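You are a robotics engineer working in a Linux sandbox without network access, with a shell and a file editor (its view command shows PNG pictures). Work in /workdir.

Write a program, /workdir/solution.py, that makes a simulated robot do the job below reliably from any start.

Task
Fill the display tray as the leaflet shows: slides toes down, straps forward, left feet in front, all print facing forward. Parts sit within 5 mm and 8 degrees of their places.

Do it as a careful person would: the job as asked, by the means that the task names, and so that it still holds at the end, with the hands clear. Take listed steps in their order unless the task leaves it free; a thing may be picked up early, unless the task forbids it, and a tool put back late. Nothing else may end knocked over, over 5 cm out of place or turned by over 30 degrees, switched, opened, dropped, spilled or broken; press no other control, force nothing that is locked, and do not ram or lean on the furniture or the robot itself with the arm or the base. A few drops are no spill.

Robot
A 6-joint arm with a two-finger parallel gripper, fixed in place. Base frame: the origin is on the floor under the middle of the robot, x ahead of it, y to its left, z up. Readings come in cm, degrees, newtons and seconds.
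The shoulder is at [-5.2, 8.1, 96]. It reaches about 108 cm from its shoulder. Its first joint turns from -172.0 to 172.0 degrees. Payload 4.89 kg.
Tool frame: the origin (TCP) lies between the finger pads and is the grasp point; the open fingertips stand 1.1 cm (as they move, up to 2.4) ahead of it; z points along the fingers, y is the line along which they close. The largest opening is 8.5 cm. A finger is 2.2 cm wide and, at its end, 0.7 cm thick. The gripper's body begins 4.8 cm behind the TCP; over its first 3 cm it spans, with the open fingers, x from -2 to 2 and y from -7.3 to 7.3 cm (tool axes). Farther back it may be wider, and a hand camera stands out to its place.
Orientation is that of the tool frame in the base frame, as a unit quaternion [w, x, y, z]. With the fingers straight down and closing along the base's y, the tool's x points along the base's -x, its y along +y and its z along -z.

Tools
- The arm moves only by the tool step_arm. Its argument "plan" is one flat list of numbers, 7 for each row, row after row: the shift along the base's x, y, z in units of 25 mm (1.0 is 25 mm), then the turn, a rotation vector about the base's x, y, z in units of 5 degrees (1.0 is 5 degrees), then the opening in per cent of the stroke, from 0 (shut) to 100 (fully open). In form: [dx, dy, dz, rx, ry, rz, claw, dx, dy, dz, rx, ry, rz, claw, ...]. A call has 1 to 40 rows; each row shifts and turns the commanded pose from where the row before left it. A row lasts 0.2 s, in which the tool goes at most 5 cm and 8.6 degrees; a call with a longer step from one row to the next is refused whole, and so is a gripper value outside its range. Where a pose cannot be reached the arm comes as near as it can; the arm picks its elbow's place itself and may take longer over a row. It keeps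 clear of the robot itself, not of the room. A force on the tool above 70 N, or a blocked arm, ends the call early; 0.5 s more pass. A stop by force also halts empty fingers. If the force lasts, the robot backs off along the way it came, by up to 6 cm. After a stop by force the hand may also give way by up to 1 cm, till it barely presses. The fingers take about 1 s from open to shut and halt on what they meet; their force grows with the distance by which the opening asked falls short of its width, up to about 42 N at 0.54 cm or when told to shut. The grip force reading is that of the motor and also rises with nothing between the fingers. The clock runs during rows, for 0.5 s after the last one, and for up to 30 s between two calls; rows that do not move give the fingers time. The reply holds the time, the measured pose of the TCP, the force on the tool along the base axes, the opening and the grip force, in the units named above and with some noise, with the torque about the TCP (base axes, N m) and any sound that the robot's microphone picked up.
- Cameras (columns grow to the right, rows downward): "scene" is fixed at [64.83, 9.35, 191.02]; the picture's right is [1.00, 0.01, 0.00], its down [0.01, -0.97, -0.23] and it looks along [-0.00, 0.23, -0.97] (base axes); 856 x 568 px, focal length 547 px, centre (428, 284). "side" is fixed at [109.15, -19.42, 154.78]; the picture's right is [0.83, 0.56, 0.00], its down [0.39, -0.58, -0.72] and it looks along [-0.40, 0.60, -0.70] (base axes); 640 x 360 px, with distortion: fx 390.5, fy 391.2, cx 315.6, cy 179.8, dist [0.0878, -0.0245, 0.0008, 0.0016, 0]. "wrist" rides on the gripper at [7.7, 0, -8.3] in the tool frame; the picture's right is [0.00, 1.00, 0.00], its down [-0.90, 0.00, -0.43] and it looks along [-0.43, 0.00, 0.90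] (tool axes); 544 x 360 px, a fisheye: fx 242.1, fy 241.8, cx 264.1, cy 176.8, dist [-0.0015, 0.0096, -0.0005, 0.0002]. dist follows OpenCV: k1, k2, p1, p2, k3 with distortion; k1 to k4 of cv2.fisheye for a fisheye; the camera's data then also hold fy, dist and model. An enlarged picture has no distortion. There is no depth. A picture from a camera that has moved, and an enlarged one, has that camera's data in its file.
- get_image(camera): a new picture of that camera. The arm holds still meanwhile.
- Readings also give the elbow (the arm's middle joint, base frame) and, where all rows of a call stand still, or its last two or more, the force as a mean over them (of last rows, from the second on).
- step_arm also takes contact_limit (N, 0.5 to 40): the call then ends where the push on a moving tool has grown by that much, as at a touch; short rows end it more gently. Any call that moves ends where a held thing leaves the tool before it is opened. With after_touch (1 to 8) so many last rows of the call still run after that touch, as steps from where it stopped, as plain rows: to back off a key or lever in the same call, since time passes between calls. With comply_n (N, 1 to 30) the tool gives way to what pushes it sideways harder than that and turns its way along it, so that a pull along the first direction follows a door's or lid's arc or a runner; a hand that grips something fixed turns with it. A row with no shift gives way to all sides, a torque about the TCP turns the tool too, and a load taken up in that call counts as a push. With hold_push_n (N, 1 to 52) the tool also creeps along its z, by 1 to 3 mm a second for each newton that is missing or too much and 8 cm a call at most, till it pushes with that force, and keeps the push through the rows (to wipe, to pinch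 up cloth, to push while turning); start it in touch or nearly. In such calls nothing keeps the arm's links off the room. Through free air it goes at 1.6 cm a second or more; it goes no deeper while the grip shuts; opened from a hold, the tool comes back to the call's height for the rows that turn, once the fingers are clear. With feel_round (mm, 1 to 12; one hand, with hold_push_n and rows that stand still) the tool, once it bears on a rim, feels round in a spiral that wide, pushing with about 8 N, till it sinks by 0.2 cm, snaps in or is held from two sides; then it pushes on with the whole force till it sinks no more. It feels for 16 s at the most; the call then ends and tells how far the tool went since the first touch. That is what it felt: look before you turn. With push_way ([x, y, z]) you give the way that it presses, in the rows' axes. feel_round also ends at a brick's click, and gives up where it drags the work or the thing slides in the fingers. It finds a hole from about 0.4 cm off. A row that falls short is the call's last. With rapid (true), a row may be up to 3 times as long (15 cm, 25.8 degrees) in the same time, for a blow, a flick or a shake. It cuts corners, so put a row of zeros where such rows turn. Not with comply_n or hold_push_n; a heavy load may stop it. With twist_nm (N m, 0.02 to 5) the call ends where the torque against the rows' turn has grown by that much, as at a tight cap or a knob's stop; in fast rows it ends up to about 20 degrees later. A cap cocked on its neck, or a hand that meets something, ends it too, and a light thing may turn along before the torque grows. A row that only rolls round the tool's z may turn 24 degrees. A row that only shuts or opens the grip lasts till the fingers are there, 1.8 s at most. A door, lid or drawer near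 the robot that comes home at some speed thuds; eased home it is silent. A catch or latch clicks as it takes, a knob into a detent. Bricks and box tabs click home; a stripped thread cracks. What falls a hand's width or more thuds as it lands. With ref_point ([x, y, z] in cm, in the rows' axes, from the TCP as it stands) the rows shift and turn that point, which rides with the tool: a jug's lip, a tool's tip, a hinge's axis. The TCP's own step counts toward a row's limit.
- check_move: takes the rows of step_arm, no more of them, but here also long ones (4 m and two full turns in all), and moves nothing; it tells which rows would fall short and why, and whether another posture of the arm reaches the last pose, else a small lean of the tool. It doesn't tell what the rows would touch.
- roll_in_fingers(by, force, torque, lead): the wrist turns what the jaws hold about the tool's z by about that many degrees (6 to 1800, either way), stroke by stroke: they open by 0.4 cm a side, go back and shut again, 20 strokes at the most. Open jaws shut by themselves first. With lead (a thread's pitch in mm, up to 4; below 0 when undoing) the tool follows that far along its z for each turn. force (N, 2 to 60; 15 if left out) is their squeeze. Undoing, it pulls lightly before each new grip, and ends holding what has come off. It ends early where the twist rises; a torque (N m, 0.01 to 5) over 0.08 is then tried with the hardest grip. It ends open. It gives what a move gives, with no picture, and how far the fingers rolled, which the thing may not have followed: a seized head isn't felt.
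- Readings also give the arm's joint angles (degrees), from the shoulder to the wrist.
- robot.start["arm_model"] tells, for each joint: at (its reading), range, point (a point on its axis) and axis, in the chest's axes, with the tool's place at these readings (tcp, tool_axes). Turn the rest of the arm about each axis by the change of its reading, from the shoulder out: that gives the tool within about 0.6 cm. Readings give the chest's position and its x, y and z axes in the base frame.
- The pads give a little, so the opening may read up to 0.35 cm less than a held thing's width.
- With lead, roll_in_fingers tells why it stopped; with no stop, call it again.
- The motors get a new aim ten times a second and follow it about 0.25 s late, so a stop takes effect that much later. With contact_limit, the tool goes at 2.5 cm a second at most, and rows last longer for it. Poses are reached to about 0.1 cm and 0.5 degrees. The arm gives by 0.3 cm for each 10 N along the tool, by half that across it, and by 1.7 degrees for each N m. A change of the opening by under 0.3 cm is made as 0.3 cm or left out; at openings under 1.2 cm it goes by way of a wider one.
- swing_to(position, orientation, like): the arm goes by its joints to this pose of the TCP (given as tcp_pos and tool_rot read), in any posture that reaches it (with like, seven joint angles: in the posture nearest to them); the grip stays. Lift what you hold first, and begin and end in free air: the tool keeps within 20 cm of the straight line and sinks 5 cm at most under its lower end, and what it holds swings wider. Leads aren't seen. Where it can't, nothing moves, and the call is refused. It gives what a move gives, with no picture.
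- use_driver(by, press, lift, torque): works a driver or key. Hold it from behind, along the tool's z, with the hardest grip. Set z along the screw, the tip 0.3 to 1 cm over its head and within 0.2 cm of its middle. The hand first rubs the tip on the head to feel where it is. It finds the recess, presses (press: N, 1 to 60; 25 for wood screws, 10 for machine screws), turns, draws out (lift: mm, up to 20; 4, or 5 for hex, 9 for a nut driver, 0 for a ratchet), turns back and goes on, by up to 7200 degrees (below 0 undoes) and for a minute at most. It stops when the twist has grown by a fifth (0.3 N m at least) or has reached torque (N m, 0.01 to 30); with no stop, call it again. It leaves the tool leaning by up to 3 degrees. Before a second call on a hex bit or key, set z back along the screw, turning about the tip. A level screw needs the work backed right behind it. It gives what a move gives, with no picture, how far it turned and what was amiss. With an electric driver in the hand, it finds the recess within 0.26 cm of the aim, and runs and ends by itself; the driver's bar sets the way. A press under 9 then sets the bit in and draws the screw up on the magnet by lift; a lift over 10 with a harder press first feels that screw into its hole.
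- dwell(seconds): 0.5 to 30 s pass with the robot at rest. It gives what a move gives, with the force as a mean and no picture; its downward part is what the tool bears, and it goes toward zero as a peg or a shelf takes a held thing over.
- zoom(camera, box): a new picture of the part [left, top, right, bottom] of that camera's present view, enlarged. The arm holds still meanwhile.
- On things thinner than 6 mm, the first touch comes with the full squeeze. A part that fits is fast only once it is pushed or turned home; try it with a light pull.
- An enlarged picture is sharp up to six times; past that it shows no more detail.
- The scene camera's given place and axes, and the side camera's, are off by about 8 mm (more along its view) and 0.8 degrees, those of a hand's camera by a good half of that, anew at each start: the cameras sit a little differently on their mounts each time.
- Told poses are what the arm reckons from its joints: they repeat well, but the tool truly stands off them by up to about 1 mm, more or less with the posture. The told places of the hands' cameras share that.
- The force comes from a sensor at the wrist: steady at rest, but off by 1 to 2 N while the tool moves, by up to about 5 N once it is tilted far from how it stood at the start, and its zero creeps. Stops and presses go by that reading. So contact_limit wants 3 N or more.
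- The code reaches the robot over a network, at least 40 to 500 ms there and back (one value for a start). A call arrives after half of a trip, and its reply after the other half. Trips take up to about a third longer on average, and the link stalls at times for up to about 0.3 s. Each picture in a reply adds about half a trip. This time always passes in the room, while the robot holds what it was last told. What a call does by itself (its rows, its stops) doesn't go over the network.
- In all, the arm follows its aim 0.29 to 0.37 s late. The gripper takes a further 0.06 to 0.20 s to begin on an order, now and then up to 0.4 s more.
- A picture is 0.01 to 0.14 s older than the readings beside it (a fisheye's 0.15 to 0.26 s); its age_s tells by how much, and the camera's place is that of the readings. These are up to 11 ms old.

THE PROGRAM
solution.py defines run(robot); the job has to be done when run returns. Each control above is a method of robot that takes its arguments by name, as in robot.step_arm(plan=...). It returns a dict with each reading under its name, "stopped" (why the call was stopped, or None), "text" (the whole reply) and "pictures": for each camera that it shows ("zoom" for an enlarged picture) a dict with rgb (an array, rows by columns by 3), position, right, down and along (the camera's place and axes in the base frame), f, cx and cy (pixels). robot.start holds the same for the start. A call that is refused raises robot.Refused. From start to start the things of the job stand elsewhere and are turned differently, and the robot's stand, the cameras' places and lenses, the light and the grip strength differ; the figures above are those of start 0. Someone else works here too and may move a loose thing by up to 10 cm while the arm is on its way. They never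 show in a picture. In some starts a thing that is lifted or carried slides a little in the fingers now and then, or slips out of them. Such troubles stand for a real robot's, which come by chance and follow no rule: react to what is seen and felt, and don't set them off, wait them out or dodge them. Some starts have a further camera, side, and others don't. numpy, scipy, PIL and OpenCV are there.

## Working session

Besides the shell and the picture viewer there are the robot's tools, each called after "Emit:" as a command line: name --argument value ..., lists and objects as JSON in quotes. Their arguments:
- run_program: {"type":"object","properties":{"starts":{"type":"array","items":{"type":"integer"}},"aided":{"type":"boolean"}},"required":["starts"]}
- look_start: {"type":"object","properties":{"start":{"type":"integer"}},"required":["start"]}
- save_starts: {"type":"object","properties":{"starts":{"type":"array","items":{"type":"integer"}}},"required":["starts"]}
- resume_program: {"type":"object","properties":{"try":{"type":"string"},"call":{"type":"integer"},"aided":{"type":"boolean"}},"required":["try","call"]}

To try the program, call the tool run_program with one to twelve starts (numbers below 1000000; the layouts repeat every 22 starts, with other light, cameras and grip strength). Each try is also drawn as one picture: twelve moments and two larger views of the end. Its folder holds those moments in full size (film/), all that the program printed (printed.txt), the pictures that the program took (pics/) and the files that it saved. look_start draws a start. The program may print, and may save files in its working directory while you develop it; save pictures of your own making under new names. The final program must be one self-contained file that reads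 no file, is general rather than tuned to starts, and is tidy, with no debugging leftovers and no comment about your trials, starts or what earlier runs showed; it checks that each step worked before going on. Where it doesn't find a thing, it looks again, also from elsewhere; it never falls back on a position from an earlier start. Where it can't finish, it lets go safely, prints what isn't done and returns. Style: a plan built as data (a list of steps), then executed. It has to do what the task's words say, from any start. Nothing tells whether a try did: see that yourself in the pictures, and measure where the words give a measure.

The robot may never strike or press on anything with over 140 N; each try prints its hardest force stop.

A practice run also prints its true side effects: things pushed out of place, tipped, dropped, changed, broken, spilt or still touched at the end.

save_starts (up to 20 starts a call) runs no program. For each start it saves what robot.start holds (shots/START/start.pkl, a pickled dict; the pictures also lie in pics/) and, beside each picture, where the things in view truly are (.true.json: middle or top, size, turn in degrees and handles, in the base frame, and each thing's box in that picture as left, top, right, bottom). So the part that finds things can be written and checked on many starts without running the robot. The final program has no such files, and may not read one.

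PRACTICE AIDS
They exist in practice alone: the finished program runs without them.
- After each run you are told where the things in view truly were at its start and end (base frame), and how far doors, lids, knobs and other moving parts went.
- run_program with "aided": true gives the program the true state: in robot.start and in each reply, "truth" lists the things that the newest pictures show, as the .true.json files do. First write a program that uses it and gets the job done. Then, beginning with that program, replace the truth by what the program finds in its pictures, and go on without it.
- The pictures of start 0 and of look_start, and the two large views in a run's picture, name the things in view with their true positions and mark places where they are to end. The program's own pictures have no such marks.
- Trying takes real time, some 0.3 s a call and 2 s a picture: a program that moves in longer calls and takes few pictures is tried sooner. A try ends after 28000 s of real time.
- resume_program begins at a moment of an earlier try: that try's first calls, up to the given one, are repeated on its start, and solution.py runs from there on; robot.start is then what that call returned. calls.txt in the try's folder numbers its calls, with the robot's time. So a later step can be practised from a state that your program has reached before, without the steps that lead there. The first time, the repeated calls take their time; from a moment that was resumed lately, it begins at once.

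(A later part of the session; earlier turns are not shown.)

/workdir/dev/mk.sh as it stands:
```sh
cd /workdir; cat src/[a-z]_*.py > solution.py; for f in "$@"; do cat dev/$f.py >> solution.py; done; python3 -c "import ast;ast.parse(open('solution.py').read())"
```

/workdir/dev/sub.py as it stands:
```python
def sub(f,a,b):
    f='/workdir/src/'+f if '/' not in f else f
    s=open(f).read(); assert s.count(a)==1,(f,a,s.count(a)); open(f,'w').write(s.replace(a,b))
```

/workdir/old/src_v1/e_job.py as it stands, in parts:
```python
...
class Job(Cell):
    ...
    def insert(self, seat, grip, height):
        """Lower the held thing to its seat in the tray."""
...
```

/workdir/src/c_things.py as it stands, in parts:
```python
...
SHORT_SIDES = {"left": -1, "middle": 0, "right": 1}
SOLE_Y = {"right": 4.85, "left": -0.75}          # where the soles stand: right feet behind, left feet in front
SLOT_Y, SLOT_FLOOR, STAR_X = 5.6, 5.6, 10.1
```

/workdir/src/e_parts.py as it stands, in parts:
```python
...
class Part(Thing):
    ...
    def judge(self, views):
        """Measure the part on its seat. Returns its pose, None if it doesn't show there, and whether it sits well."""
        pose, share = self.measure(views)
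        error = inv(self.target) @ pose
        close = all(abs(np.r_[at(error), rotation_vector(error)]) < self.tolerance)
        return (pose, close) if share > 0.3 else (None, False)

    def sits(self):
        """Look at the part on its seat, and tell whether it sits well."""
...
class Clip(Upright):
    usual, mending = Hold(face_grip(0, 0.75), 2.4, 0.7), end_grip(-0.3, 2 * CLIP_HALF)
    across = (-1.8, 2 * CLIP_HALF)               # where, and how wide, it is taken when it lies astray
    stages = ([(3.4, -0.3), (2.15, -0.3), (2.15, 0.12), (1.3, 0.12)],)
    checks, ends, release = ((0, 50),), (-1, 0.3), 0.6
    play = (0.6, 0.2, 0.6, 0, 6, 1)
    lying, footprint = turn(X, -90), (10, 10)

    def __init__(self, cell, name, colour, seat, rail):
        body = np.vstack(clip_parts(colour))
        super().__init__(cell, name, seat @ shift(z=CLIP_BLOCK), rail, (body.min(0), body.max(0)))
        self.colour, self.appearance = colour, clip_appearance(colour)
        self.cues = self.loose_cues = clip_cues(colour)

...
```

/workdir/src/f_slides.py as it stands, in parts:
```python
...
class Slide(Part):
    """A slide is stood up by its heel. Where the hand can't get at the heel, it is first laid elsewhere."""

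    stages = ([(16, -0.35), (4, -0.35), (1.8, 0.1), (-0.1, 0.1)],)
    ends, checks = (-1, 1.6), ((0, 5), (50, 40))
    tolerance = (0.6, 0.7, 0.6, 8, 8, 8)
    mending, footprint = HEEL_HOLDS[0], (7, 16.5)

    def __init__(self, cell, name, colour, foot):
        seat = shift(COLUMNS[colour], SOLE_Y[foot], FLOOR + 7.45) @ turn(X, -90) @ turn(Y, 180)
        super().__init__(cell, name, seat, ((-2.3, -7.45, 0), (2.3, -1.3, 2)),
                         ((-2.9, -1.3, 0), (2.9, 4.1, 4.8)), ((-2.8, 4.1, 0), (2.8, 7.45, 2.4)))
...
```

View /workdir/runs/021_start10/film.png

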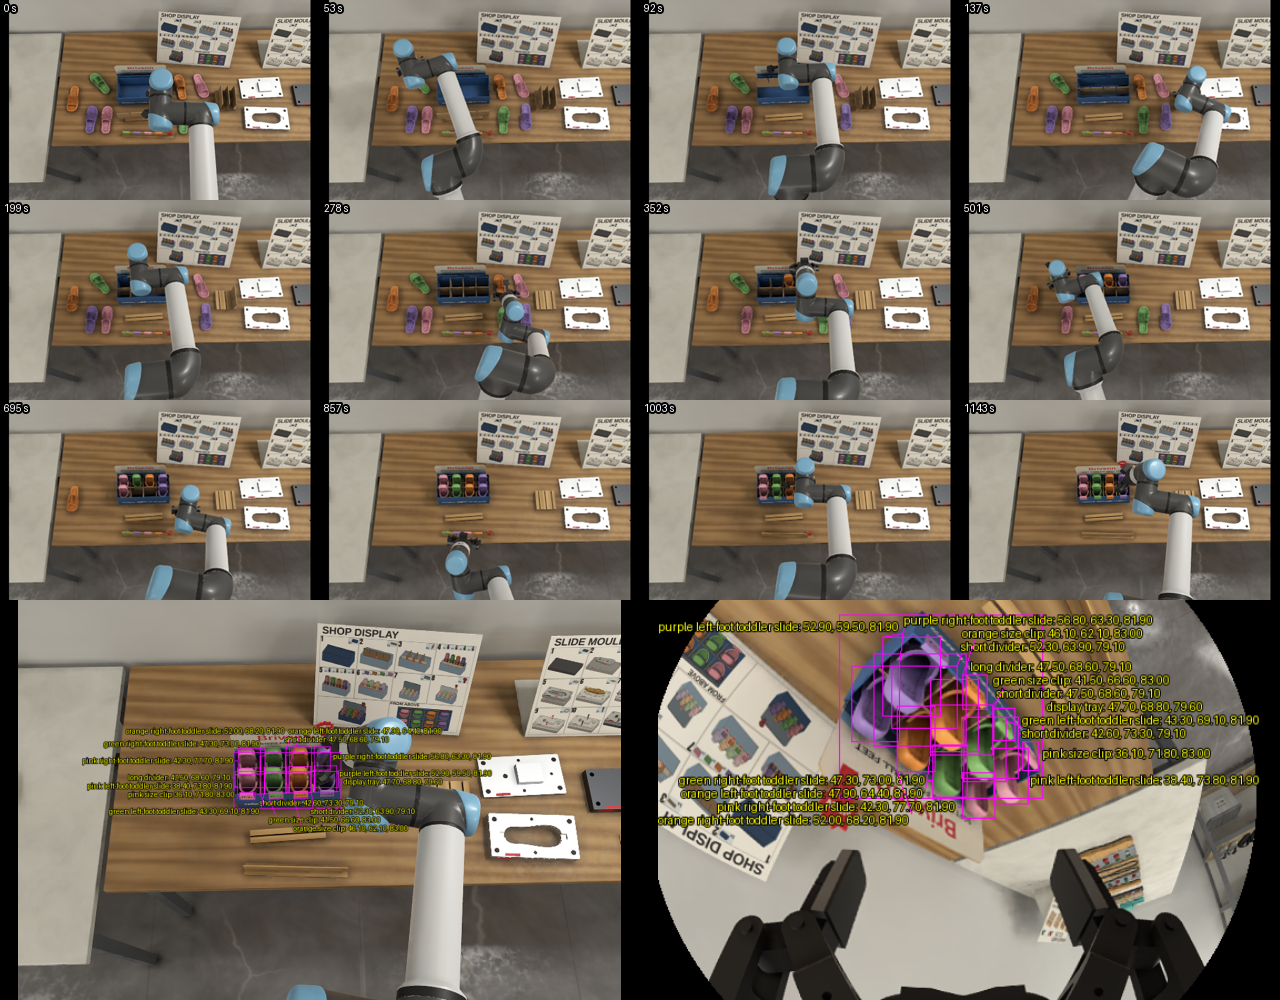

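```bash
cd /workdir && cat > dev/ev.sh <<'E'
# usage: ev.sh RUN [pattern]
for r in runs/$(printf %03d $1)_start*; do echo "== $r"; grep -E "${2:-TROUBLE|MOVED|SLIP|STOP.*(tool|force|block)|\]   sits.*False|\]   hunt|\]   best_hold|\]   mend|\]   rest|INJECT|held_side|\]   judge.*False|END|Error}" $r/log.txt | sed 's/advance<_ipart//; s/take<advance//; s/rescue<advance//' | cut -c1-190; done
E
awk '/STEP green clip/,/STEP orange clip/' runs/021_start10/log.txt | cut -c1-170
```

```text
[369 894s] STEP green clip
[371 897s]   scan examine<find green [(0.99, [24.8, 58.5], -47)]
[373 902s]   scan examine<find green [(0.95, [24.9, 58.9], -44)]
[373 902s]   fit examine<find [112, 113] [ 0.15 -0.08  0.    0.    0.   -2.24] 0.55
[375 908s]   fit take<advance [114] [ 0.   -0.11  0.    0.    0.   -0.06] 0.89
[376 912s]   lower take<advance left -0.06 off [-0.07 -0.06  0.06 -0.05 -0.11 -0.02] F [ 0.   -0.28  0.93] w 2.4
[378 916s]   grip seize<seize 0.0 -> 0.72
[381 920s]    held green size c centre err [0.13 0.   0.06] tilt err 0
[382 920s]    held green size c centre err [0.13 0.   0.06] tilt err 0
[382 920s]   fit track<align [115, 116] [-0.02  0.1   0.    0.    0.   -0.07] 0.9
[382 920s]   fit track<align [115, 116] [-0.03 -0.05  0.    0.    0.   -0.27] 0.83
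[382 920s]   fit track<align [115, 116] [-0.01 -0.15  0.    0.    0.   -0.2 ] 0.83
[382 920s]   fit align<feed [115] [-0.27 -0.06  0.33  0.   -0.02  0.5 ] 0.77
[387 929s]   lower feed<put left 0.01 off [-0.03 -0.11 -0.01 -0.02  0.34 -0.08] F [ 0.14 -0.12  0.43] w 0.72
[388 931s]   grip let_go<put 1.3 -> 1.31
[391 938s]   fit track<views [117] [0.03 0.21 0.   0.   0.   0.21] 0.95
[391 938s]   fit track<views [117] [0.05 0.01 0.   0.   0.   0.21] 0.7
[391 938s]   fit track<views [117] [ 0.04 -0.13  0.    0.    0.   -0.14] 0.67
[391 938s]   fit measure<judge [117] [ 0.38  0.    0.08  0.   -0.35  0.  ] 1.0
[391 938s]   sits advance<_ipart green clip True err [ 0.38  0.    0.08  0.   -0.35  0.  ] true [-3.03 -5.86  9.  ] (-1, 0)
[391 938s] STEP orange clip
```

```bash
cd /workdir && python3 - <<'E'
import re,glob,numpy as np
rows=[]
for f in sorted(glob.glob('runs/0[12]*_start*/log.txt')):
    if int(f[5:8])<16 or int(f[5:8]) in (18,19): continue
    txt=open(f).read()
    for blk in txt.split('] STEP ')[1:]:
        if 'clip' not in blk.split('\n')[0]: continue
        h=re.search(r'held \S+ size.*?centre err \[(.*?)\]',blk); a=re.search(r'fit align<\S+ \[\d+\] \[(.*?)\] ([\d.]+)',blk); s=re.search(r'sits.*err \[(.*?)\]',blk)
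        if h and a and s: rows.append(np.r_[np.fromstring(h[1],sep=' '),np.fromstring(a[1],sep=' ')[[0,1,2,4]],np.fromstring(s[1],sep=' ')[[0,2,4]]])
R=np.array(rows); np.set_printoptions(precision=2,suppress=True,linewidth=200); print(len(R)); print('mean',R.mean(0)); print('sd',R.std(0)); print('max',abs(R).max(0)); print(np.corrcoef(R[:,3],R[:,5])[0,1],np.corrcoef(R[:,3],R[:,0])[0,1])
E
```

```text
36
mean [ 0.01  0.01  0.01 -0.02  0.   -0.01 -0.24  0.03  0.05 -0.06]
sd [0.06 0.03 0.04 0.08 0.04 0.09 0.47 0.13 0.16 0.41]
max [0.13 0.07 0.16 0.27 0.1  0.33 1.54 0.38 0.7  0.87]
-0.5435364073097697 0.03426693755180705
```

```bash
cd /workdir && python3 - <<'E'
import sys; sys.path.insert(0,'dev')
from sub import sub
sub('e_parts.py','play = (0.6, 0.2, 0.6, 0, 6, 1)','play = (0.04, 0.2, 0.6, 0, 6, 1)')
sub('f_slides.py','(1.8, 0.1), (-0.1, 0.1)]','(1.8, 0.05), (-0.1, 0.05)]')
sub('c_things.py','{"right": 4.85, "left": -0.75}','{"right": 4.82, "left": -0.75}')
E
sh dev/mk.sh wrap; for d in runs/0*_start*; do n=$(grep -c "left the tool\|leaves the tool" $d/calls.txt $d/log.txt 2>/dev/null | cut -d: -f2 | paste -sd+ | bc); s=$(grep -c SLIP $d/log.txt 2>/dev/null); echo -n "${d#runs/}:$n/$s "; done; echo; grep -h "STOP" runs/01[0-7]*/log.txt | grep -v touch | cut -c1-140 | head
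```

```text
002_start0:/ 003_start5:/ 004_start5:/ 005_start5:/ 006_start5:/0 007_start5:/ 008_start5:/ 009_start1:/ 009_start12:/ 009_start16:/ 009_start2:/ 009_start3:/ 009_start6:/ 009_start7:/ 009_start9:/ 010_start1:/0 010_start3:/0 010_start5:/0 011_start1:/0 011_start3:/0 011_start5:/0 012_start1:/ 013_start1:/ 014_start5:/ 015_start1:/0 015_start3:/0 015_start5:/0 016_start0:/0 016_start15:/0 016_start2:/0 016_start5:/0 016_start6:/0 016_start7:/0 017_start0:/0 017_start10:/0 017_start11:/0 017_start12:/0 017_start2:/0 017_start4:/4 017_start8:/1 017_start9:/1 018_start1:/0 018_start13:/0 018_start14:/0 018_start16:/0 018_start18:/0 018_start3:/0 018_start6:/0 018_start8:/0 019_start1:/0 019_start13:/0 019_start18:/1 019_start3:/0 020_start10:/0 020_start6:/0 021_start10:/0 021_start6:/0 
[49 106s]    STOP stopped in row 25: the force on the tool changed by as much as was ask [0.6, -0.5, 0.1]
[95 203s]    STOP stopped in row 23: the force on the tool changed by as much as was ask [0.6, -0.2, 0.7]
[118 250s]    STOP stopped in row 24: the force on the tool changed by as much as was ask [0.1, -0.6, 0.7]
[250 554s]    STOP stopped in row 23: the force on the tool changed by as much as was ask [-0.3, -0.5, 0.2]
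[273 605s]    STOP stopped in row 3: the force on the tool changed by as much as was aske [-0.3, -0.6, -0.2]
[296 650s]    STOP stopped in row 17: the force on the tool changed by as much as was ask [0.0, -0.6, -0.1]
[319 706s]    STOP stopped in row 16: the force on the tool changed by as much as was ask [0.4, -0.9, -0.1]
[356 787s]    STOP stopped in row 3: the force on the tool changed by as much as was aske [0.0, -0.3, 0.2]
[407 884s]    STOP stopped in row 2: the force on the tool changed by as much as was aske [-1.3, -1.8, 4.4]
[412 892s]    STOP stopped in row 2: the force on the tool changed by as much as was aske [0.1, 0.3, 0.9]bash: bc: command not found
bash: bc: command not found
bash: bc: command not found
bash: bc: command not found
bash: bc: command not found
bash: bc: command not found
bash: bc: command not found
bash: bc: command not found
bash: bc: command not found
bash: bc: command not found
bash: bc: command not found
bash: bc: command not found
bash: bc: command not found
bash: bc: command not found
bash: bc: command not found
bash: bc: command not found
bash: bc: command not found
bash: bc: command not found
bash: bc: command not found
bash: bc: command not found
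bash: bc: command not found
bash: bc: command not found
bash: bc: command not found
bash: bc: command not found
bash: bc: command not found
bash: bc: command not found
bash: bc: command not found
bash: bc: command not found
bash: bc: command not found
bash: bc: command not found
bash: bc: command not found
bash: bc: command not found
bash: bc: command not found
bash: bc: command not found
bash: bc: command not found
bash: bc: command not found
bash: bc: command not found
bash: bc: command not found
bash: bc: command not found
bash: bc: command not found
bash: bc: command not found
bash: bc: command not found
bash: bc: command not found
bash: bc: command not found
bash: bc: command not found
bash: bc: command not found
bash: bc: command not found
bash: bc: command not found
bash: bc: command not found
bash: bc: command not found
bash: bc: command not found
bash: bc: command not found
bash: bc: command not found
bash: bc: command not found
bash: bc: command not found
bash: bc: command not found
bash: bc: command not found
```

```bash
cd /workdir && grep -H "TROUBLE" runs/01[0-7]*/log.txt | grep -iv "moved" | cut -c6-130 | head -30; grep -H "STOP" runs/01[0-7]*/log.txt | grep -v "touch\|as much as" | cut -c6-170 | head; grep -H SLIP runs/017*/log.txt | cut -c6-170
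```

```text
010_start3/log.txt:[295 603s] TROUBLE ('the fingers met something over the slide',) _tinit<take_slide
010_start5/log.txt:[162 368s] TROUBLE ('no orange slide lies there',) _tinit<read_slide
011_start5/log.txt:[165 381s] TROUBLE ('the fingers met something over the slide',) _tinit<take_slide
015_start3/log.txt:[532 1036s] TROUBLE ('the fingers met something over the purple clip',) take<install_part
015_start3/log.txt:[538 1049s] TROUBLE ('the fingers met something over the purple clip',) take<install_part
015_start3/log.txt:[544 1061s] TROUBLE ('the fingers met something over the purple clip',) take<install_part
015_start3/log.txt:[550 1073s] TROUBLE ('the fingers met something over the purple clip',) take<install_part
015_start3/log.txt:[556 1085s] TROUBLE ('the fingers met something over the purple clip',) take<install_part
015_start3/log.txt:[559 1090s] TROUBLE ('purple clip: the fingers met something over the purple clip',) install_part<_ipart
015_start5/log.txt:[168 385s] TROUBLE ('there is no bare spot for the pink right slide',) lay_down<put
015_start5/log.txt:[172 399s] TROUBLE ('there is no bare spot for the pink right slide',) lay_down<put
015_start5/log.txt:[176 406s] TROUBLE ('there is no bare spot for the pink right slide',) lay_down<put
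015_start5/log.txt:[180 413s] TROUBLE ('there is no bare spot for the pink right slide',) lay_down<put
015_start5/log.txt:[184 420s] TROUBLE ('there is no bare spot for the pink right slide',) lay_down<put
015_start5/log.txt:[188 426s] TROUBLE ('there is no bare spot for the pink right slide',) lay_down<put
015_start5/log.txt:[192 433s] TROUBLE ('pink right slide: there is no bare spot for the pink right slide',) install_part<_ipa
016_start0/log.txt:[603 1308s] TROUBLE ('the star is not to be found',) find<take
016_start0/log.txt:[635 1397s] TROUBLE ('the star is not to be found',) find<take
016_start0/log.txt:[665 1473s] TROUBLE ('the star is not to be found',) find<take
016_start0/log.txt:[695 1551s] TROUBLE ('the star is not to be found',) find<take
016_start0/log.txt:[725 1628s] TROUBLE ('the star is not to be found',) find<take
016_start0/log.txt:[728 1635s] TROUBLE ('star: the star is not to be found',) install_part<_ipart
016_start15/log.txt:[309 637s] TROUBLE ('the arm did not get through (stopped in row 8: the held thing left the tool; the com
016_start15/log.txt:[349 723s] TROUBLE ('the arm did not get through (None)',) go<travel
016_start6/log.txt:[569 1235s] TROUBLE ('the star is not to be found',) find<take
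016_start6/log.txt:[598 1298s] TROUBLE ('the star is not to be found',) find<take
016_start6/log.txt:[627 1363s] TROUBLE ('the star is not to be found',) find<take
016_start6/log.txt:[635 1382s] TROUBLE ('the arm did not get through (None)',) go<travel
016_start6/log.txt:[666 1447s] TROUBLE ('the star is not to be found',) find<take
016_start6/log.txt:[669 1454s] TROUBLE ('star: the star is not to be found',) install_part<_ipart
010_start5/log.txt:[130 296s]    STOP stopped in row 3: the held thing left the tool; the commanded pose is  [0.4, 2.1, 1.0]
010_start5/log.txt:[131 298s]    STOP stopped in row 3: the held thing left the tool; the commanded pose is  [0.2, 1.4, 1.7]
010_start5/log.txt:[158 362s]    STOP stopped in row 6: the held thing left the tool; the commanded pose is  [1.4, 0.7, 2.5]
011_start5/log.txt:[154 353s]    STOP stopped in row 3: the held thing left the tool; the commanded pose is  [1.0, 0.4, 0.1]
016_start15/log.txt:[309 637s]    STOP row  8: the held thing left the tool; the commanded pose is now the me [-1.3, 0.7, 0.4] w 0.0
016_start7/log.txt:[44 81s]    STOP row  7: the held thing left the tool; the commanded pose is now the me [0.1, -0.3, -0.1] w 0.0
017_start9/log.txt:[43 96s]    STOP row  6: the held thing left the tool; the commanded pose is now the me [-0.3, 0.7, -0.5] w 0.0
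017_start9/log.txt:[62 135s]    STOP row  3: the held thing left the tool; the commanded pose is now the me [0.0, 0.2, 0.2] w 0.0
017_start4/log.txt:[101 194s]    SLIP middle short divider [-2.51 -0.11  4.93 -0.36] [-2.75 -0.09  5.56 -0.41]
017_start4/log.txt:[220 425s]    SLIP middle short divider [-2.96 -0.04  5.34  2.73] [-3.58 -0.1   4.48 15.65]
017_start4/log.txt:[227 436s]    SLIP middle short divider [-3.58 -0.1   4.48 15.65] [-3.82 -0.08  4.14 19.98]
017_start4/log.txt:[233 446s]    SLIP middle short divider [-3.82 -0.08  4.14 19.98] [-3.91 -0.06  3.86 23.84]
017_start8/log.txt:[340 796s]    SLIP orange left slide [ 4.52 -0.03  5.06  0.95] [ 4.31 -0.1   5.03  1.14]
017_start9/log.txt:[65 140s]    SLIP long divider [ 4.43 -0.    4.66 -0.46] [ 4.48  0.02  6.55 22.88]
```

Emit:
run_program --starts '[7,9,4,15,101,102,103,104,105,106]' --aided true

```text
start 7: the program ran to its end; ended at 919 s after 387 calls; force stops 0; side effects: none; picture: runs/022_start7/film.png
truly, at the start (base frame, cm): display tray middle [64.5, 63.9, 79.6], turned -48.0 degrees; long divider middle [55.8, 55.0, 79.2], turned -56.0 degrees; short divider middle [83.1, 27.5, 79.2], turned 44.0 degrees; short divider middle [85.5, 25.0, 79.2], turned 44.0 degrees; short divider middle [88.0, 22.5, 79.2], turned 44.0 degrees; pink left-foot toddler slide middle [38.2, 65.7, 76.4], turned -44.0 degrees; pink right-foot toddler slide middle [90.7, 41.9, 76.4], turned 116.0 degrees; pink size clip middle [48.9, 50.0, 77.1], turned -48.0 degrees; green left-foot toddler slide middle [67.7, 40.0, 76.4], turned -47.0 degrees; green right-foot toddler slide middle [54.1, 90.6, 76.4], turned -22.0 degrees; green size clip middle [41.6, 58.2, 77.1], turned -48.0 degrees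; orange left-foot toddler slide middle [37.9, 93.0, 76.4], turned 159.0 degrees; orange right-foot toddler slide middle [81.4, 50.9, 76.4], turned -47.0 degrees; orange size clip middle [52.6, 45.9, 77.1], turned -48.0 degrees; purple left-foot toddler slide middle [74.6, 30.2, 76.4], turned 144.0 degrees; purple right-foot toddler slide middle [35.7, 75.8, 76.4], turned -44.0 degrees
truly, at the end (base frame, cm): display tray middle [60.3, 58.8, 79.6], turned -48.0 degrees; long divider middle [60.1, 58.5, 79.1], turned -48.0 degrees; short divider middle [55.5, 63.6, 79.1], turned 42.0 degrees; short divider middle [60.0, 58.6, 79.1], turned 42.0 degrees; short divider middle [64.6, 53.5, 79.1], turned 43.0 degrees; pink left-foot toddler slide middle [38.2, 65.7, 76.4], turned -44.0 degrees; pink right-foot toddler slide middle [90.7, 41.9, 76.4], turned 116.0 degrees; pink size clip middle [48.9, 50.0, 77.1], turned -48.0 degrees; green left-foot toddler slide middle [67.7, 40.0, 76.4], turned -47.0 degrees; green right-foot toddler slide middle [54.1, 90.6, 76.4], turned -22.0 degrees; green size clip middle [41.6, 58.2, 77.1], turned -48.0 degrees; orange left-foot toddler slide middle [37.9, 93.0, 76.4], turned 159.0 degrees; orange right-foot toddler slide middle [81.4, 50.9, 76.4], turned -47.0 degrees; orange size clip middle [52.6, 45.9, 77.1], turned -48.0 degrees; purple left-foot toddler slide middle [74.6, 30.2, 76.4], turned 144.0 degrees; purple right-foot toddler slide middle [35.7, 75.8, 76.4], turned -44.0 degrees
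Stopped (green right slide: the fingers met something over it). Not done: right feet in the back row, left feet in the front row, size clips, header, star, look over the tray, put right what has shifted.

start 9: the program ran to its end; ended at 1389 s after 552 calls; force stops 0; side effects: none; picture: runs/022_start9/film.png
truly, at the start (base frame, cm): display tray middle [57.5, 55.3, 79.6], turned -40.0 degrees; long divider middle [46.5, 46.9, 79.2], turned -38.0 degrees; short divider middle [76.3, 18.9, 79.2], turned 17.0 degrees; short divider middle [77.4, 15.6, 79.2], turned 17.0 degrees; short divider middle [78.4, 12.2, 79.2], turned 17.0 degrees; pink left-foot toddler slide middle [33.0, 60.5, 76.4], turned -51.0 degrees; pink right-foot toddler slide middle [81.4, 36.9, 76.4], turned 126.0 degrees; pink size clip middle [41.7, 41.4, 77.1], turned -45.0 degrees; green left-foot toddler slide middle [61.7, 31.6, 76.4], turned -48.0 degrees; green right-foot toddler slide middle [52.3, 84.0, 76.4], turned -28.0 degrees; green size clip middle [33.9, 49.2, 77.1], turned -45.0 degrees; orange left-foot toddler slide middle [28.0, 85.6, 76.4], turned 148.0 degrees; orange right-foot toddler slide middle [74.3, 45.2, 76.4], turned -43.0 degrees; orange size clip middle [45.6, 37.5, 77.1], turned -45.0 degrees; purple left-foot toddler slide middle [67.9, 25.5, 76.4], turned 139.0 degrees; purple right-foot toddler slide middle [32.4, 72.6, 76.4], turned -41.0 degrees
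truly, at the end (base frame, cm): display tray middle [57.8, 55.5, 79.6], turned -41.0 degrees; long divider middle [57.6, 55.3, 79.1], turned -41.0 degrees; short divider middle [52.5, 59.7, 79.1], turned 48.0 degrees; short divider middle [57.6, 55.3, 79.1], turned 49.0 degrees; short divider middle [62.8, 50.8, 79.1], turned 49.0 degrees; pink left-foot toddler slide middle [48.3, 60.0, 81.9], turned 139.0 degrees; pink right-foot toddler slide middle [51.7, 64.2, 81.9], turned 139.0 degrees; pink size clip middle [46.2, 57.7, 83.0], turned -41.0 degrees; green left-foot toddler slide middle [53.2, 55.7, 81.9], turned 139.0 degrees; green right-foot toddler slide middle [56.9, 59.8, 81.9], turned 138.0 degrees; green size clip middle [51.4, 53.2, 83.0], turned -41.0 degrees; orange left-foot toddler slide middle [58.4, 51.1, 81.9], turned 139.0 degrees; orange right-foot toddler slide middle [62.0, 54.9, 81.9], turned 139.0 degrees; orange size clip middle [56.4, 48.9, 83.0], turned -41.0 degrees; purple left-foot toddler slide middle [63.6, 46.5, 81.9], turned 139.0 degrees; purple right-foot toddler slide middle [67.3, 50.7, 81.9], turned 139.0 degrees
The tray is filled.

start 4: the program ran to its end; ended at 1149 s after 525 calls; force stops 0; side effects: none; picture: runs/022_start4/film.png
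truly, at the start (base frame, cm): display tray middle [46.2, 66.6, 79.6], turned -45.0 degrees; long divider middle [40.5, 58.8, 79.2], turned -45.0 degrees; short divider middle [73.5, 39.1, 79.2], turned 25.0 degrees; short divider middle [75.0, 35.9, 79.2], turned 25.0 degrees; short divider middle [76.4, 32.7, 79.2], turned 25.0 degrees; pink left-foot toddler slide middle [25.2, 72.9, 76.4], turned -39.0 degrees; pink right-foot toddler slide middle [69.6, 48.4, 76.4], turned 126.0 degrees; pink size clip middle [34.6, 54.2, 77.1], turned -43.0 degrees; green left-foot toddler slide middle [49.6, 41.3, 76.4], turned -46.0 degrees; green right-foot toddler slide middle [33.1, 93.3, 76.4], turned -49.0 degrees; green size clip middle [26.5, 61.7, 77.1], turned -43.0 degrees; orange left-foot toddler slide middle [17.4, 95.4, 76.4], turned 131.0 degrees; orange right-foot toddler slide middle [63.1, 55.9, 76.4], turned -48.0 degrees; orange size clip middle [38.6, 50.5, 77.1], turned -43.0 degrees; purple left-foot toddler slide middle [56.2, 35.7, 76.4], turned 142.0 degrees; purple right-foot toddler slide middle [18.1, 79.3, 76.4], turned -53.0 degrees
truly, at the end (base frame, cm): display tray middle [46.6, 66.9, 79.6], turned -46.0 degrees; long divider middle [46.4, 66.7, 79.1], turned -46.0 degrees; short divider middle [41.7, 71.5, 79.1], turned 44.0 degrees; short divider middle [46.4, 66.7, 79.1], turned 44.0 degrees; short divider middle [51.1, 61.8, 79.1], turned 45.0 degrees; pink left-foot toddler slide middle [37.3, 72.2, 81.9], turned 134.0 degrees; pink right-foot toddler slide middle [41.5, 75.9, 81.9], turned 133.0 degrees; pink size clip middle [35.2, 70.1, 83.0], turned -46.0 degrees; green left-foot toddler slide middle [42.2, 67.3, 81.9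], turned 134.0 degrees; green right-foot toddler slide middle [45.8, 70.9, 81.9], turned 134.0 degrees; green size clip middle [39.9, 65.2, 83.0], turned -46.0 degrees; orange left-foot toddler slide middle [46.9, 62.2, 81.9], turned 131.0 degrees; orange right-foot toddler slide middle [50.6, 66.3, 81.9], turned 133.0 degrees; orange size clip middle [44.7, 60.3, 83.0], turned -46.0 degrees; purple left-foot toddler slide middle [51.6, 57.6, 81.9], turned 134.0 degrees; purple right-foot toddler slide middle [55.5, 61.1, 81.9], turned 133.0 degrees
The tray is filled.

start 15: the program ran to its end; ended at 704 s after 479 calls; force stops 0; side effects: none; picture: runs/022_start15/film.png
truly, at the start (base frame, cm): display tray middle [65.1, 62.0, 79.6], turned -44.0 degrees; long divider middle [55.0, 56.2, 79.2], turned -39.0 degrees; short divider middle [84.1, 30.5, 79.2], turned 33.0 degrees; short divider middle [86.0, 27.6, 79.2], turned 33.0 degrees; short divider middle [87.9, 24.7, 79.2], turned 33.0 degrees; pink left-foot toddler slide middle [40.0, 67.5, 76.4], turned -42.0 degrees; pink right-foot toddler slide middle [89.9, 47.6, 76.4], turned 125.0 degrees; pink size clip middle [48.3, 47.9, 77.1], turned -45.0 degrees; green left-foot toddler slide middle [69.2, 39.8, 76.4], turned -48.0 degrees; green right-foot toddler slide middle [45.7, 85.9, 76.4], turned -36.0 degrees; green size clip middle [40.5, 55.6, 77.1], turned -45.0 degrees; orange left-foot toddler slide middle [28.5, 83.4, 76.4], turned 149.0 degrees; orange right-foot toddler slide middle [81.3, 51.6, 76.4], turned -43.0 degrees; orange size clip middle [52.3, 44.1, 77.1], turned -45.0 degrees; purple left-foot toddler slide middle [73.4, 31.9, 76.4], turned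 134.0 degrees; purple right-foot toddler slide middle [33.0, 71.9, 76.4], turned -45.0 degrees
truly, at the end (base frame, cm): display tray middle [59.3, 58.4, 79.6], turned -44.0 degrees; long divider middle [59.0, 58.2, 79.1], turned -44.0 degrees; short divider middle [50.3, 76.3, 74.1], turned 41.0 degrees; short divider middle [86.0, 27.6, 79.2], turned 33.0 degrees; short divider middle [87.9, 24.7, 79.2], turned 33.0 degrees; pink left-foot toddler slide middle [40.0, 67.5, 76.4], turned -42.0 degrees; pink right-foot toddler slide middle [89.9, 47.6, 76.4], turned 125.0 degrees; pink size clip middle [48.3, 47.9, 77.1], turned -45.0 degrees; green left-foot toddler slide middle [69.2, 39.8, 76.4], turned -48.0 degrees; green right-foot toddler slide middle [45.7, 85.9, 76.4], turned -36.0 degrees; green size clip middle [40.5, 55.6, 77.1], turned -45.0 degrees; orange left-foot toddler slide middle [28.5, 83.4, 76.4], turned 149.0 degrees; orange right-foot toddler slide middle [81.3, 51.6, 76.4], turned -43.0 degrees; orange size clip middle [52.3, 44.1, 77.1], turned -45.0 degrees; purple left-foot toddler slide middle [73.4, 31.9, 76.4], turned 134.0 degrees; purple right-foot toddler slide middle [33.0, 71.9, 76.4], turned -45.0 degrees
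Stopped (left short divider: it catches on its way in). Not done: short dividers, right feet in the back row, left feet in the front row, size clips, header, star, look over the tray, put right what has shifted.

start 101: the program ran to its end; ended at 1498 s after 658 calls; force stops 0; side effects: none; picture: runs/022_start101/film.png
truly, at the start (base frame, cm): display tray middle [56.4, 57.1, 79.6], turned -48.0 degrees; long divider middle [47.3, 48.5, 79.2], turned -32.0 degrees; short divider middle [74.7, 21.8, 79.2], turned 40.0 degrees; short divider middle [77.0, 19.2, 79.2], turned 40.0 degrees; short divider middle [79.3, 16.5, 79.2], turned 40.0 degrees; pink left-foot toddler slide middle [32.5, 60.5, 76.4], turned -49.0 degrees; pink right-foot toddler slide middle [85.6, 38.8, 76.4], turned 124.0 degrees; pink size clip middle [41.4, 41.8, 77.1], turned -50.0 degrees; green left-foot toddler slide middle [61.6, 33.1, 76.4], turned -56.0 degrees; green right-foot toddler slide middle [40.1, 77.0, 76.4], turned -45.0 degrees; green size clip middle [34.4, 50.3, 77.1], turned -50.0 degrees; orange left-foot toddler slide middle [33.7, 85.8, 76.4], turned 144.0 degrees; orange right-foot toddler slide middle [73.4, 46.1, 76.4], turned -41.0 degrees; orange size clip middle [44.9, 37.6, 77.1], turned -50.0 degrees; purple left-foot toddler slide middle [66.5, 24.9, 76.4], turned 136.0 degrees; purple right-foot toddler slide middle [26.7, 66.4, 76.4], turned -47.0 degrees
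truly, at the end (base frame, cm): display tray middle [56.9, 57.5, 79.6], turned -45.0 degrees; long divider middle [56.7, 57.2, 79.1], turned -45.0 degrees; short divider middle [51.9, 62.0, 79.1], turned 45.0 degrees; short divider middle [56.6, 57.2, 79.1], turned 45.0 degrees; short divider middle [61.4, 52.4, 79.1], turned 45.0 degrees; pink left-foot toddler slide middle [47.5, 62.5, 81.9], turned 136.0 degrees; pink right-foot toddler slide middle [51.7, 66.5, 81.9], turned 135.0 degrees; pink size clip middle [45.5, 60.5, 83.0], turned -45.0 degrees; green left-foot toddler slide middle [52.3, 58.0, 81.9], turned 135.0 degrees; green right-foot toddler slide middle [56.4, 61.6, 81.9], turned 135.0 degrees; green size clip middle [50.3, 55.7, 83.0], turned -45.0 degrees; orange left-foot toddler slide middle [57.1, 53.0, 81.9], turned 135.0 degrees; orange right-foot toddler slide middle [61.1, 56.6, 81.9], turned 134.0 degrees; orange size clip middle [54.9, 50.9, 83.0], turned -45.0 degrees; purple left-foot toddler slide middle [62.0, 48.1, 81.9], turned 135.0 degrees; purple right-foot toddler slide middle [65.3, 51.9, 82.0], turned 135.0 degrees
The tray is filled.

start 102: the program ran to its end; ended at 2055 s after 874 calls; force stops 0; side effects: none; picture: runs/022_start102/film.png
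truly, at the start (base frame, cm): display tray middle [58.2, 64.6, 79.6], turned -45.0 degrees; long divider middle [49.6, 55.3, 79.2], turned -36.0 degrees; short divider middle [85.2, 34.4, 79.2], turned 18.0 degrees; short divider middle [86.3, 31.1, 79.2], turned 18.0 degrees; short divider middle [87.4, 27.8, 79.2], turned 18.0 degrees; pink left-foot toddler slide middle [33.0, 69.3, 76.4], turned -43.0 degrees; pink right-foot toddler slide middle [81.3, 47.2, 76.4], turned 135.0 degrees; pink size clip middle [42.0, 49.7, 77.1], turned -46.0 degrees; green left-foot toddler slide middle [60.9, 38.5, 76.4], turned -54.0 degrees; green right-foot toddler slide middle [44.5, 91.7, 76.4], turned -55.0 degrees; green size clip middle [34.5, 57.7, 77.1], turned -46.0 degrees; orange left-foot toddler slide middle [31.2, 93.1, 76.4], turned 143.0 degrees; orange right-foot toddler slide middle [75.9, 52.6, 76.4], turned -44.0 degrees; orange size clip middle [45.8, 45.7, 77.1], turned -46.0 degrees; purple left-foot toddler slide middle [66.8, 31.4, 76.4], turned 139.0 degrees; purple right-foot toddler slide middle [25.3, 73.6, 76.4], turned -49.0 degrees
truly, at the end (base frame, cm): display tray middle [56.4, 62.6, 79.6], turned -47.0 degrees; long divider middle [56.2, 62.4, 79.1], turned -47.0 degrees; short divider middle [51.5, 67.3, 79.1], turned 42.0 degrees; short divider middle [56.2, 62.3, 79.1], turned 43.0 degrees; short divider middle [60.9, 57.4, 79.1], turned 42.0 degrees; pink left-foot toddler slide middle [47.3, 68.0, 81.9], turned 133.0 degrees; pink right-foot toddler slide middle [51.3, 71.7, 81.9], turned 133.0 degrees; pink size clip middle [45.2, 65.9, 83.0], turned -47.0 degrees; green left-foot toddler slide middle [51.8, 63.3, 81.9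], turned 133.0 degrees; green right-foot toddler slide middle [56.1, 66.8, 81.9], turned 134.0 degrees; green size clip middle [49.8, 61.0, 83.0], turned -47.0 degrees; orange left-foot toddler slide middle [56.5, 58.2, 81.9], turned 134.0 degrees; orange right-foot toddler slide middle [60.5, 61.8, 81.9], turned 131.0 degrees; orange size clip middle [54.3, 56.2, 83.0], turned -47.0 degrees; purple left-foot toddler slide middle [60.9, 53.3, 81.9], turned 132.0 degrees; purple right-foot toddler slide middle [65.3, 56.9, 81.9], turned 132.0 degrees
Stopped (star: it is not in the fingers). Not done: star, look over the tray, put right what has shifted.

start 103: the program ran to its end; ended at 1385 s after 561 calls; force stops 0; side effects: none; picture: runs/022_start103/film.png
truly, at the start (base frame, cm): display tray middle [65.1, 62.0, 79.6], turned -44.0 degrees; long divider middle [55.0, 56.2, 79.2], turned -39.0 degrees; short divider middle [84.1, 30.5, 79.2], turned 33.0 degrees; short divider middle [86.0, 27.6, 79.2], turned 33.0 degrees; short divider middle [87.9, 24.7, 79.2], turned 33.0 degrees; pink left-foot toddler slide middle [40.0, 67.5, 76.4], turned -42.0 degrees; pink right-foot toddler slide middle [89.9, 47.6, 76.4], turned 125.0 degrees; pink size clip middle [48.3, 47.9, 77.1], turned -45.0 degrees; green left-foot toddler slide middle [69.2, 39.8, 76.4], turned -48.0 degrees; green right-foot toddler slide middle [45.7, 85.9, 76.4], turned -36.0 degrees; green size clip middle [40.5, 55.6, 77.1], turned -45.0 degrees; orange left-foot toddler slide middle [28.5, 83.4, 76.4], turned 149.0 degrees; orange right-foot toddler slide middle [81.3, 51.6, 76.4], turned -43.0 degrees; orange size clip middle [52.3, 44.1, 77.1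], turned -45.0 degrees; purple left-foot toddler slide middle [73.4, 31.9, 76.4], turned 134.0 degrees; purple right-foot toddler slide middle [33.0, 71.9, 76.4], turned -45.0 degrees
truly, at the end (base frame, cm): display tray middle [60.5, 59.1, 79.6], turned -44.0 degrees; long divider middle [60.3, 58.8, 79.1], turned -44.0 degrees; short divider middle [55.5, 63.5, 79.1], turned 46.0 degrees; short divider middle [60.3, 58.8, 79.1], turned 46.0 degrees; short divider middle [65.2, 54.0, 79.1], turned 45.0 degrees; pink left-foot toddler slide middle [51.3, 64.0, 81.9], turned 136.0 degrees; pink right-foot toddler slide middle [55.2, 67.9, 81.9], turned 136.0 degrees; pink size clip middle [49.1, 61.9, 83.0], turned -44.0 degrees; green left-foot toddler slide middle [56.1, 59.3, 81.9], turned 136.0 degrees; green right-foot toddler slide middle [60.0, 63.2, 81.9], turned 135.0 degrees; green size clip middle [53.9, 57.1, 83.0], turned -44.0 degrees; orange left-foot toddler slide middle [60.9, 54.6, 81.9], turned 136.0 degrees; orange right-foot toddler slide middle [64.8, 58.5, 81.9], turned 135.0 degrees; orange size clip middle [58.7, 52.5, 83.0], turned -44.0 degrees; purple left-foot toddler slide middle [65.8, 49.9, 81.9], turned 136.0 degrees; purple right-foot toddler slide middle [69.6, 53.6, 81.9], turned 134.0 degrees
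The tray is filled.

start 104: the program ran to its end; ended at 1020 s after 465 calls; force stops 0; side effects: none; picture: runs/022_start104/film.png
truly, at the start (base frame, cm): display tray middle [54.8, 52.9, 79.6], turned -48.0 degrees; long divider middle [43.5, 44.4, 79.2], turned -49.0 degrees; short divider middle [72.1, 16.4, 79.2], turned 45.0 degrees; short divider middle [74.5, 13.9, 79.2], turned 45.0 degrees; short divider middle [77.0, 11.5, 79.2], turned 45.0 degrees; pink left-foot toddler slide middle [28.1, 55.9, 76.4], turned -44.0 degrees; pink right-foot toddler slide middle [80.1, 32.2, 76.4], turned 117.0 degrees; pink size clip middle [38.6, 38.5, 77.1], turned -46.0 degrees; green left-foot toddler slide middle [56.8, 26.2, 76.4], turned -45.0 degrees; green right-foot toddler slide middle [47.0, 84.2, 76.4], turned -14.0 degrees; green size clip middle [31.0, 46.5, 77.1], turned -46.0 degrees; orange left-foot toddler slide middle [16.2, 74.3, 76.4], turned 132.0 degrees; orange right-foot toddler slide middle [73.4, 43.4, 76.4], turned -39.0 degrees; orange size clip middle [42.4, 34.6, 77.1], turned -46.0 degrees; purple left-foot toddler slide middle [65.1, 19.6, 76.4], turned 135.0 degrees; purple right-foot toddler slide middle [23.8, 64.0, 76.4], turned -37.0 degrees
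truly, at the end (base frame, cm): display tray middle [55.3, 53.3, 79.6], turned -48.0 degrees; long divider middle [55.1, 53.0, 79.1], turned -48.0 degrees; short divider middle [50.6, 58.1, 79.1], turned 42.0 degrees; short divider middle [55.1, 53.1, 79.1], turned 41.0 degrees; short divider middle [59.7, 47.9, 79.1], turned 42.0 degrees; pink left-foot toddler slide middle [46.4, 59.0, 81.9], turned 132.0 degrees; pink right-foot toddler slide middle [50.6, 62.5, 81.9], turned 132.0 degrees; pink size clip middle [44.2, 56.8, 83.0], turned -48.0 degrees; green left-foot toddler slide middle [50.8, 54.1, 81.9], turned 132.0 degrees; green right-foot toddler slide middle [55.3, 57.3, 81.9], turned 132.0 degrees; green size clip middle [48.7, 51.8, 83.0], turned -48.0 degrees; orange left-foot toddler slide middle [55.3, 48.9, 81.9], turned 132.0 degrees; orange right-foot toddler slide middle [59.3, 52.1, 81.9], turned 131.0 degrees; orange size clip middle [53.0, 46.9, 83.0], turned -49.0 degrees; purple left-foot toddler slide middle [59.8, 43.6, 81.9], turned 131.0 degrees; purple right-foot toddler slide middle [63.9, 47.2, 81.9], turned 131.0 degrees
The tray is filled.

start 105: the program ran to its end; ended at 1216 s after 486 calls; force stops 0; side effects: none; picture: runs/022_start105/film.png
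truly, at the start (base frame, cm): display tray middle [41.9, 63.8, 79.6], turned -41.0 degrees; long divider middle [32.9, 52.6, 79.2], turned -42.0 degrees; short divider middle [68.1, 29.6, 79.2], turned 38.0 degrees; short divider middle [70.2, 26.8, 79.2], turned 38.0 degrees; short divider middle [72.3, 24.0, 79.2], turned 38.0 degrees; pink left-foot toddler slide middle [17.4, 65.9, 76.4], turned -45.0 degrees; pink right-foot toddler slide middle [71.7, 47.1, 76.4], turned 134.0 degrees; pink size clip middle [28.4, 46.6, 77.1], turned -43.0 degrees; green left-foot toddler slide middle [48.3, 39.1, 76.4], turned -45.0 degrees; green right-foot toddler slide middle [29.5, 93.4, 76.4], turned -52.0 degrees; green size clip middle [20.4, 54.1, 77.1], turned -43.0 degrees; orange left-foot toddler slide middle [11.9, 90.1, 76.4], turned 149.0 degrees; orange right-foot toddler slide middle [61.9, 53.4, 76.4], turned -59.0 degrees; orange size clip middle [32.4, 42.8, 77.1], turned -43.0 degrees; purple left-foot toddler slide middle [59.3, 34.9, 76.4], turned 126.0 degrees; purple right-foot toddler slide middle [11.6, 73.0, 76.4], turned -50.0 degrees
truly, at the end (base frame, cm): display tray middle [42.1, 64.1, 79.6], turned -41.0 degrees; long divider middle [41.9, 63.9, 79.1], turned -41.0 degrees; short divider middle [36.8, 68.4, 79.1], turned 49.0 degrees; short divider middle [41.9, 63.9, 79.1], turned 48.0 degrees; short divider middle [47.0, 59.4, 79.1], turned 49.0 degrees; pink left-foot toddler slide middle [32.6, 68.7, 81.9], turned 139.0 degrees; pink right-foot toddler slide middle [36.4, 72.7, 81.9], turned 139.0 degrees; pink size clip middle [30.6, 66.3, 83.0], turned -41.0 degrees; green left-foot toddler slide middle [37.7, 64.2, 81.9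], turned 139.0 degrees; green right-foot toddler slide middle [41.2, 68.5, 81.9], turned 138.0 degrees; green size clip middle [35.5, 62.1, 83.0], turned -41.0 degrees; orange left-foot toddler slide middle [42.5, 59.9, 81.9], turned 138.0 degrees; orange right-foot toddler slide middle [46.3, 63.9, 81.9], turned 138.0 degrees; orange size clip middle [40.8, 57.4, 83.0], turned -41.0 degrees; purple left-foot toddler slide middle [47.5, 55.2, 81.9], turned 139.0 degrees; purple right-foot toddler slide middle [51.3, 59.1, 81.9], turned 138.0 degrees
The tray is filled.

start 106: the program ran to its end; ended at 1222 s after 470 calls; force stops 0; side effects: none; picture: runs/022_start106/film.png
truly, at the start (base frame, cm): display tray middle [50.8, 57.2, 79.6], turned -44.0 degrees; long divider middle [39.6, 46.7, 79.2], turned -51.0 degrees; short divider middle [71.2, 22.0, 79.2], turned 69.0 degrees; short divider middle [74.4, 20.8, 79.2], turned 69.0 degrees; short divider middle [77.7, 19.6, 79.2], turned 69.0 degrees; pink left-foot toddler slide middle [27.2, 62.4, 76.4], turned -43.0 degrees; pink right-foot toddler slide middle [75.8, 41.6, 76.4], turned 136.0 degrees; pink size clip middle [34.0, 41.8, 77.1], turned -48.0 degrees; green left-foot toddler slide middle [54.3, 32.7, 76.4], turned -35.0 degrees; green right-foot toddler slide middle [37.3, 81.2, 76.4], turned -49.0 degrees; green size clip middle [26.6, 50.0, 77.1], turned -48.0 degrees; orange left-foot toddler slide middle [24.9, 88.0, 76.4], turned 133.0 degrees; orange right-foot toddler slide middle [69.4, 48.1, 76.4], turned -44.0 degrees; orange size clip middle [37.7, 37.7, 77.1], turned -48.0 degrees; purple left-foot toddler slide middle [62.6, 27.9, 76.4], turned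 137.0 degrees; purple right-foot toddler slide middle [21.1, 68.6, 76.4], turned -47.0 degrees
truly, at the end (base frame, cm): display tray middle [50.9, 57.2, 79.6], turned -44.0 degrees; long divider middle [50.6, 57.0, 79.1], turned -44.0 degrees; short divider middle [45.7, 61.7, 79.1], turned 46.0 degrees; short divider middle [50.6, 57.0, 79.1], turned 46.0 degrees; short divider middle [55.5, 52.3, 79.1], turned 46.0 degrees; pink left-foot toddler slide middle [27.2, 62.4, 76.4], turned -43.0 degrees; pink right-foot toddler slide middle [45.4, 66.2, 81.9], turned 135.0 degrees; pink size clip middle [34.0, 41.8, 77.1], turned -48.0 degrees; green left-foot toddler slide middle [54.3, 32.7, 76.4], turned -35.0 degrees; green right-foot toddler slide middle [50.5, 61.3, 81.9], turned 137.0 degrees; green size clip middle [27.1, 49.4, 77.1], turned -48.0 degrees; orange left-foot toddler slide middle [24.9, 88.0, 76.4], turned 133.0 degrees; orange right-foot toddler slide middle [55.0, 56.6, 81.9], turned 135.0 degrees; orange size clip middle [37.7, 37.7, 77.1], turned -48.0 degrees; purple left-foot toddler slide middle [62.6, 27.9, 76.4], turned 137.0 degrees; purple right-foot toddler slide middle [60.0, 51.8, 81.9], turned 136.0 degrees
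Stopped (pink left slide: the fingers met something over it). Not done: left feet in the front row, size clips, header, star, look over the tray, put right what has shifted.
```

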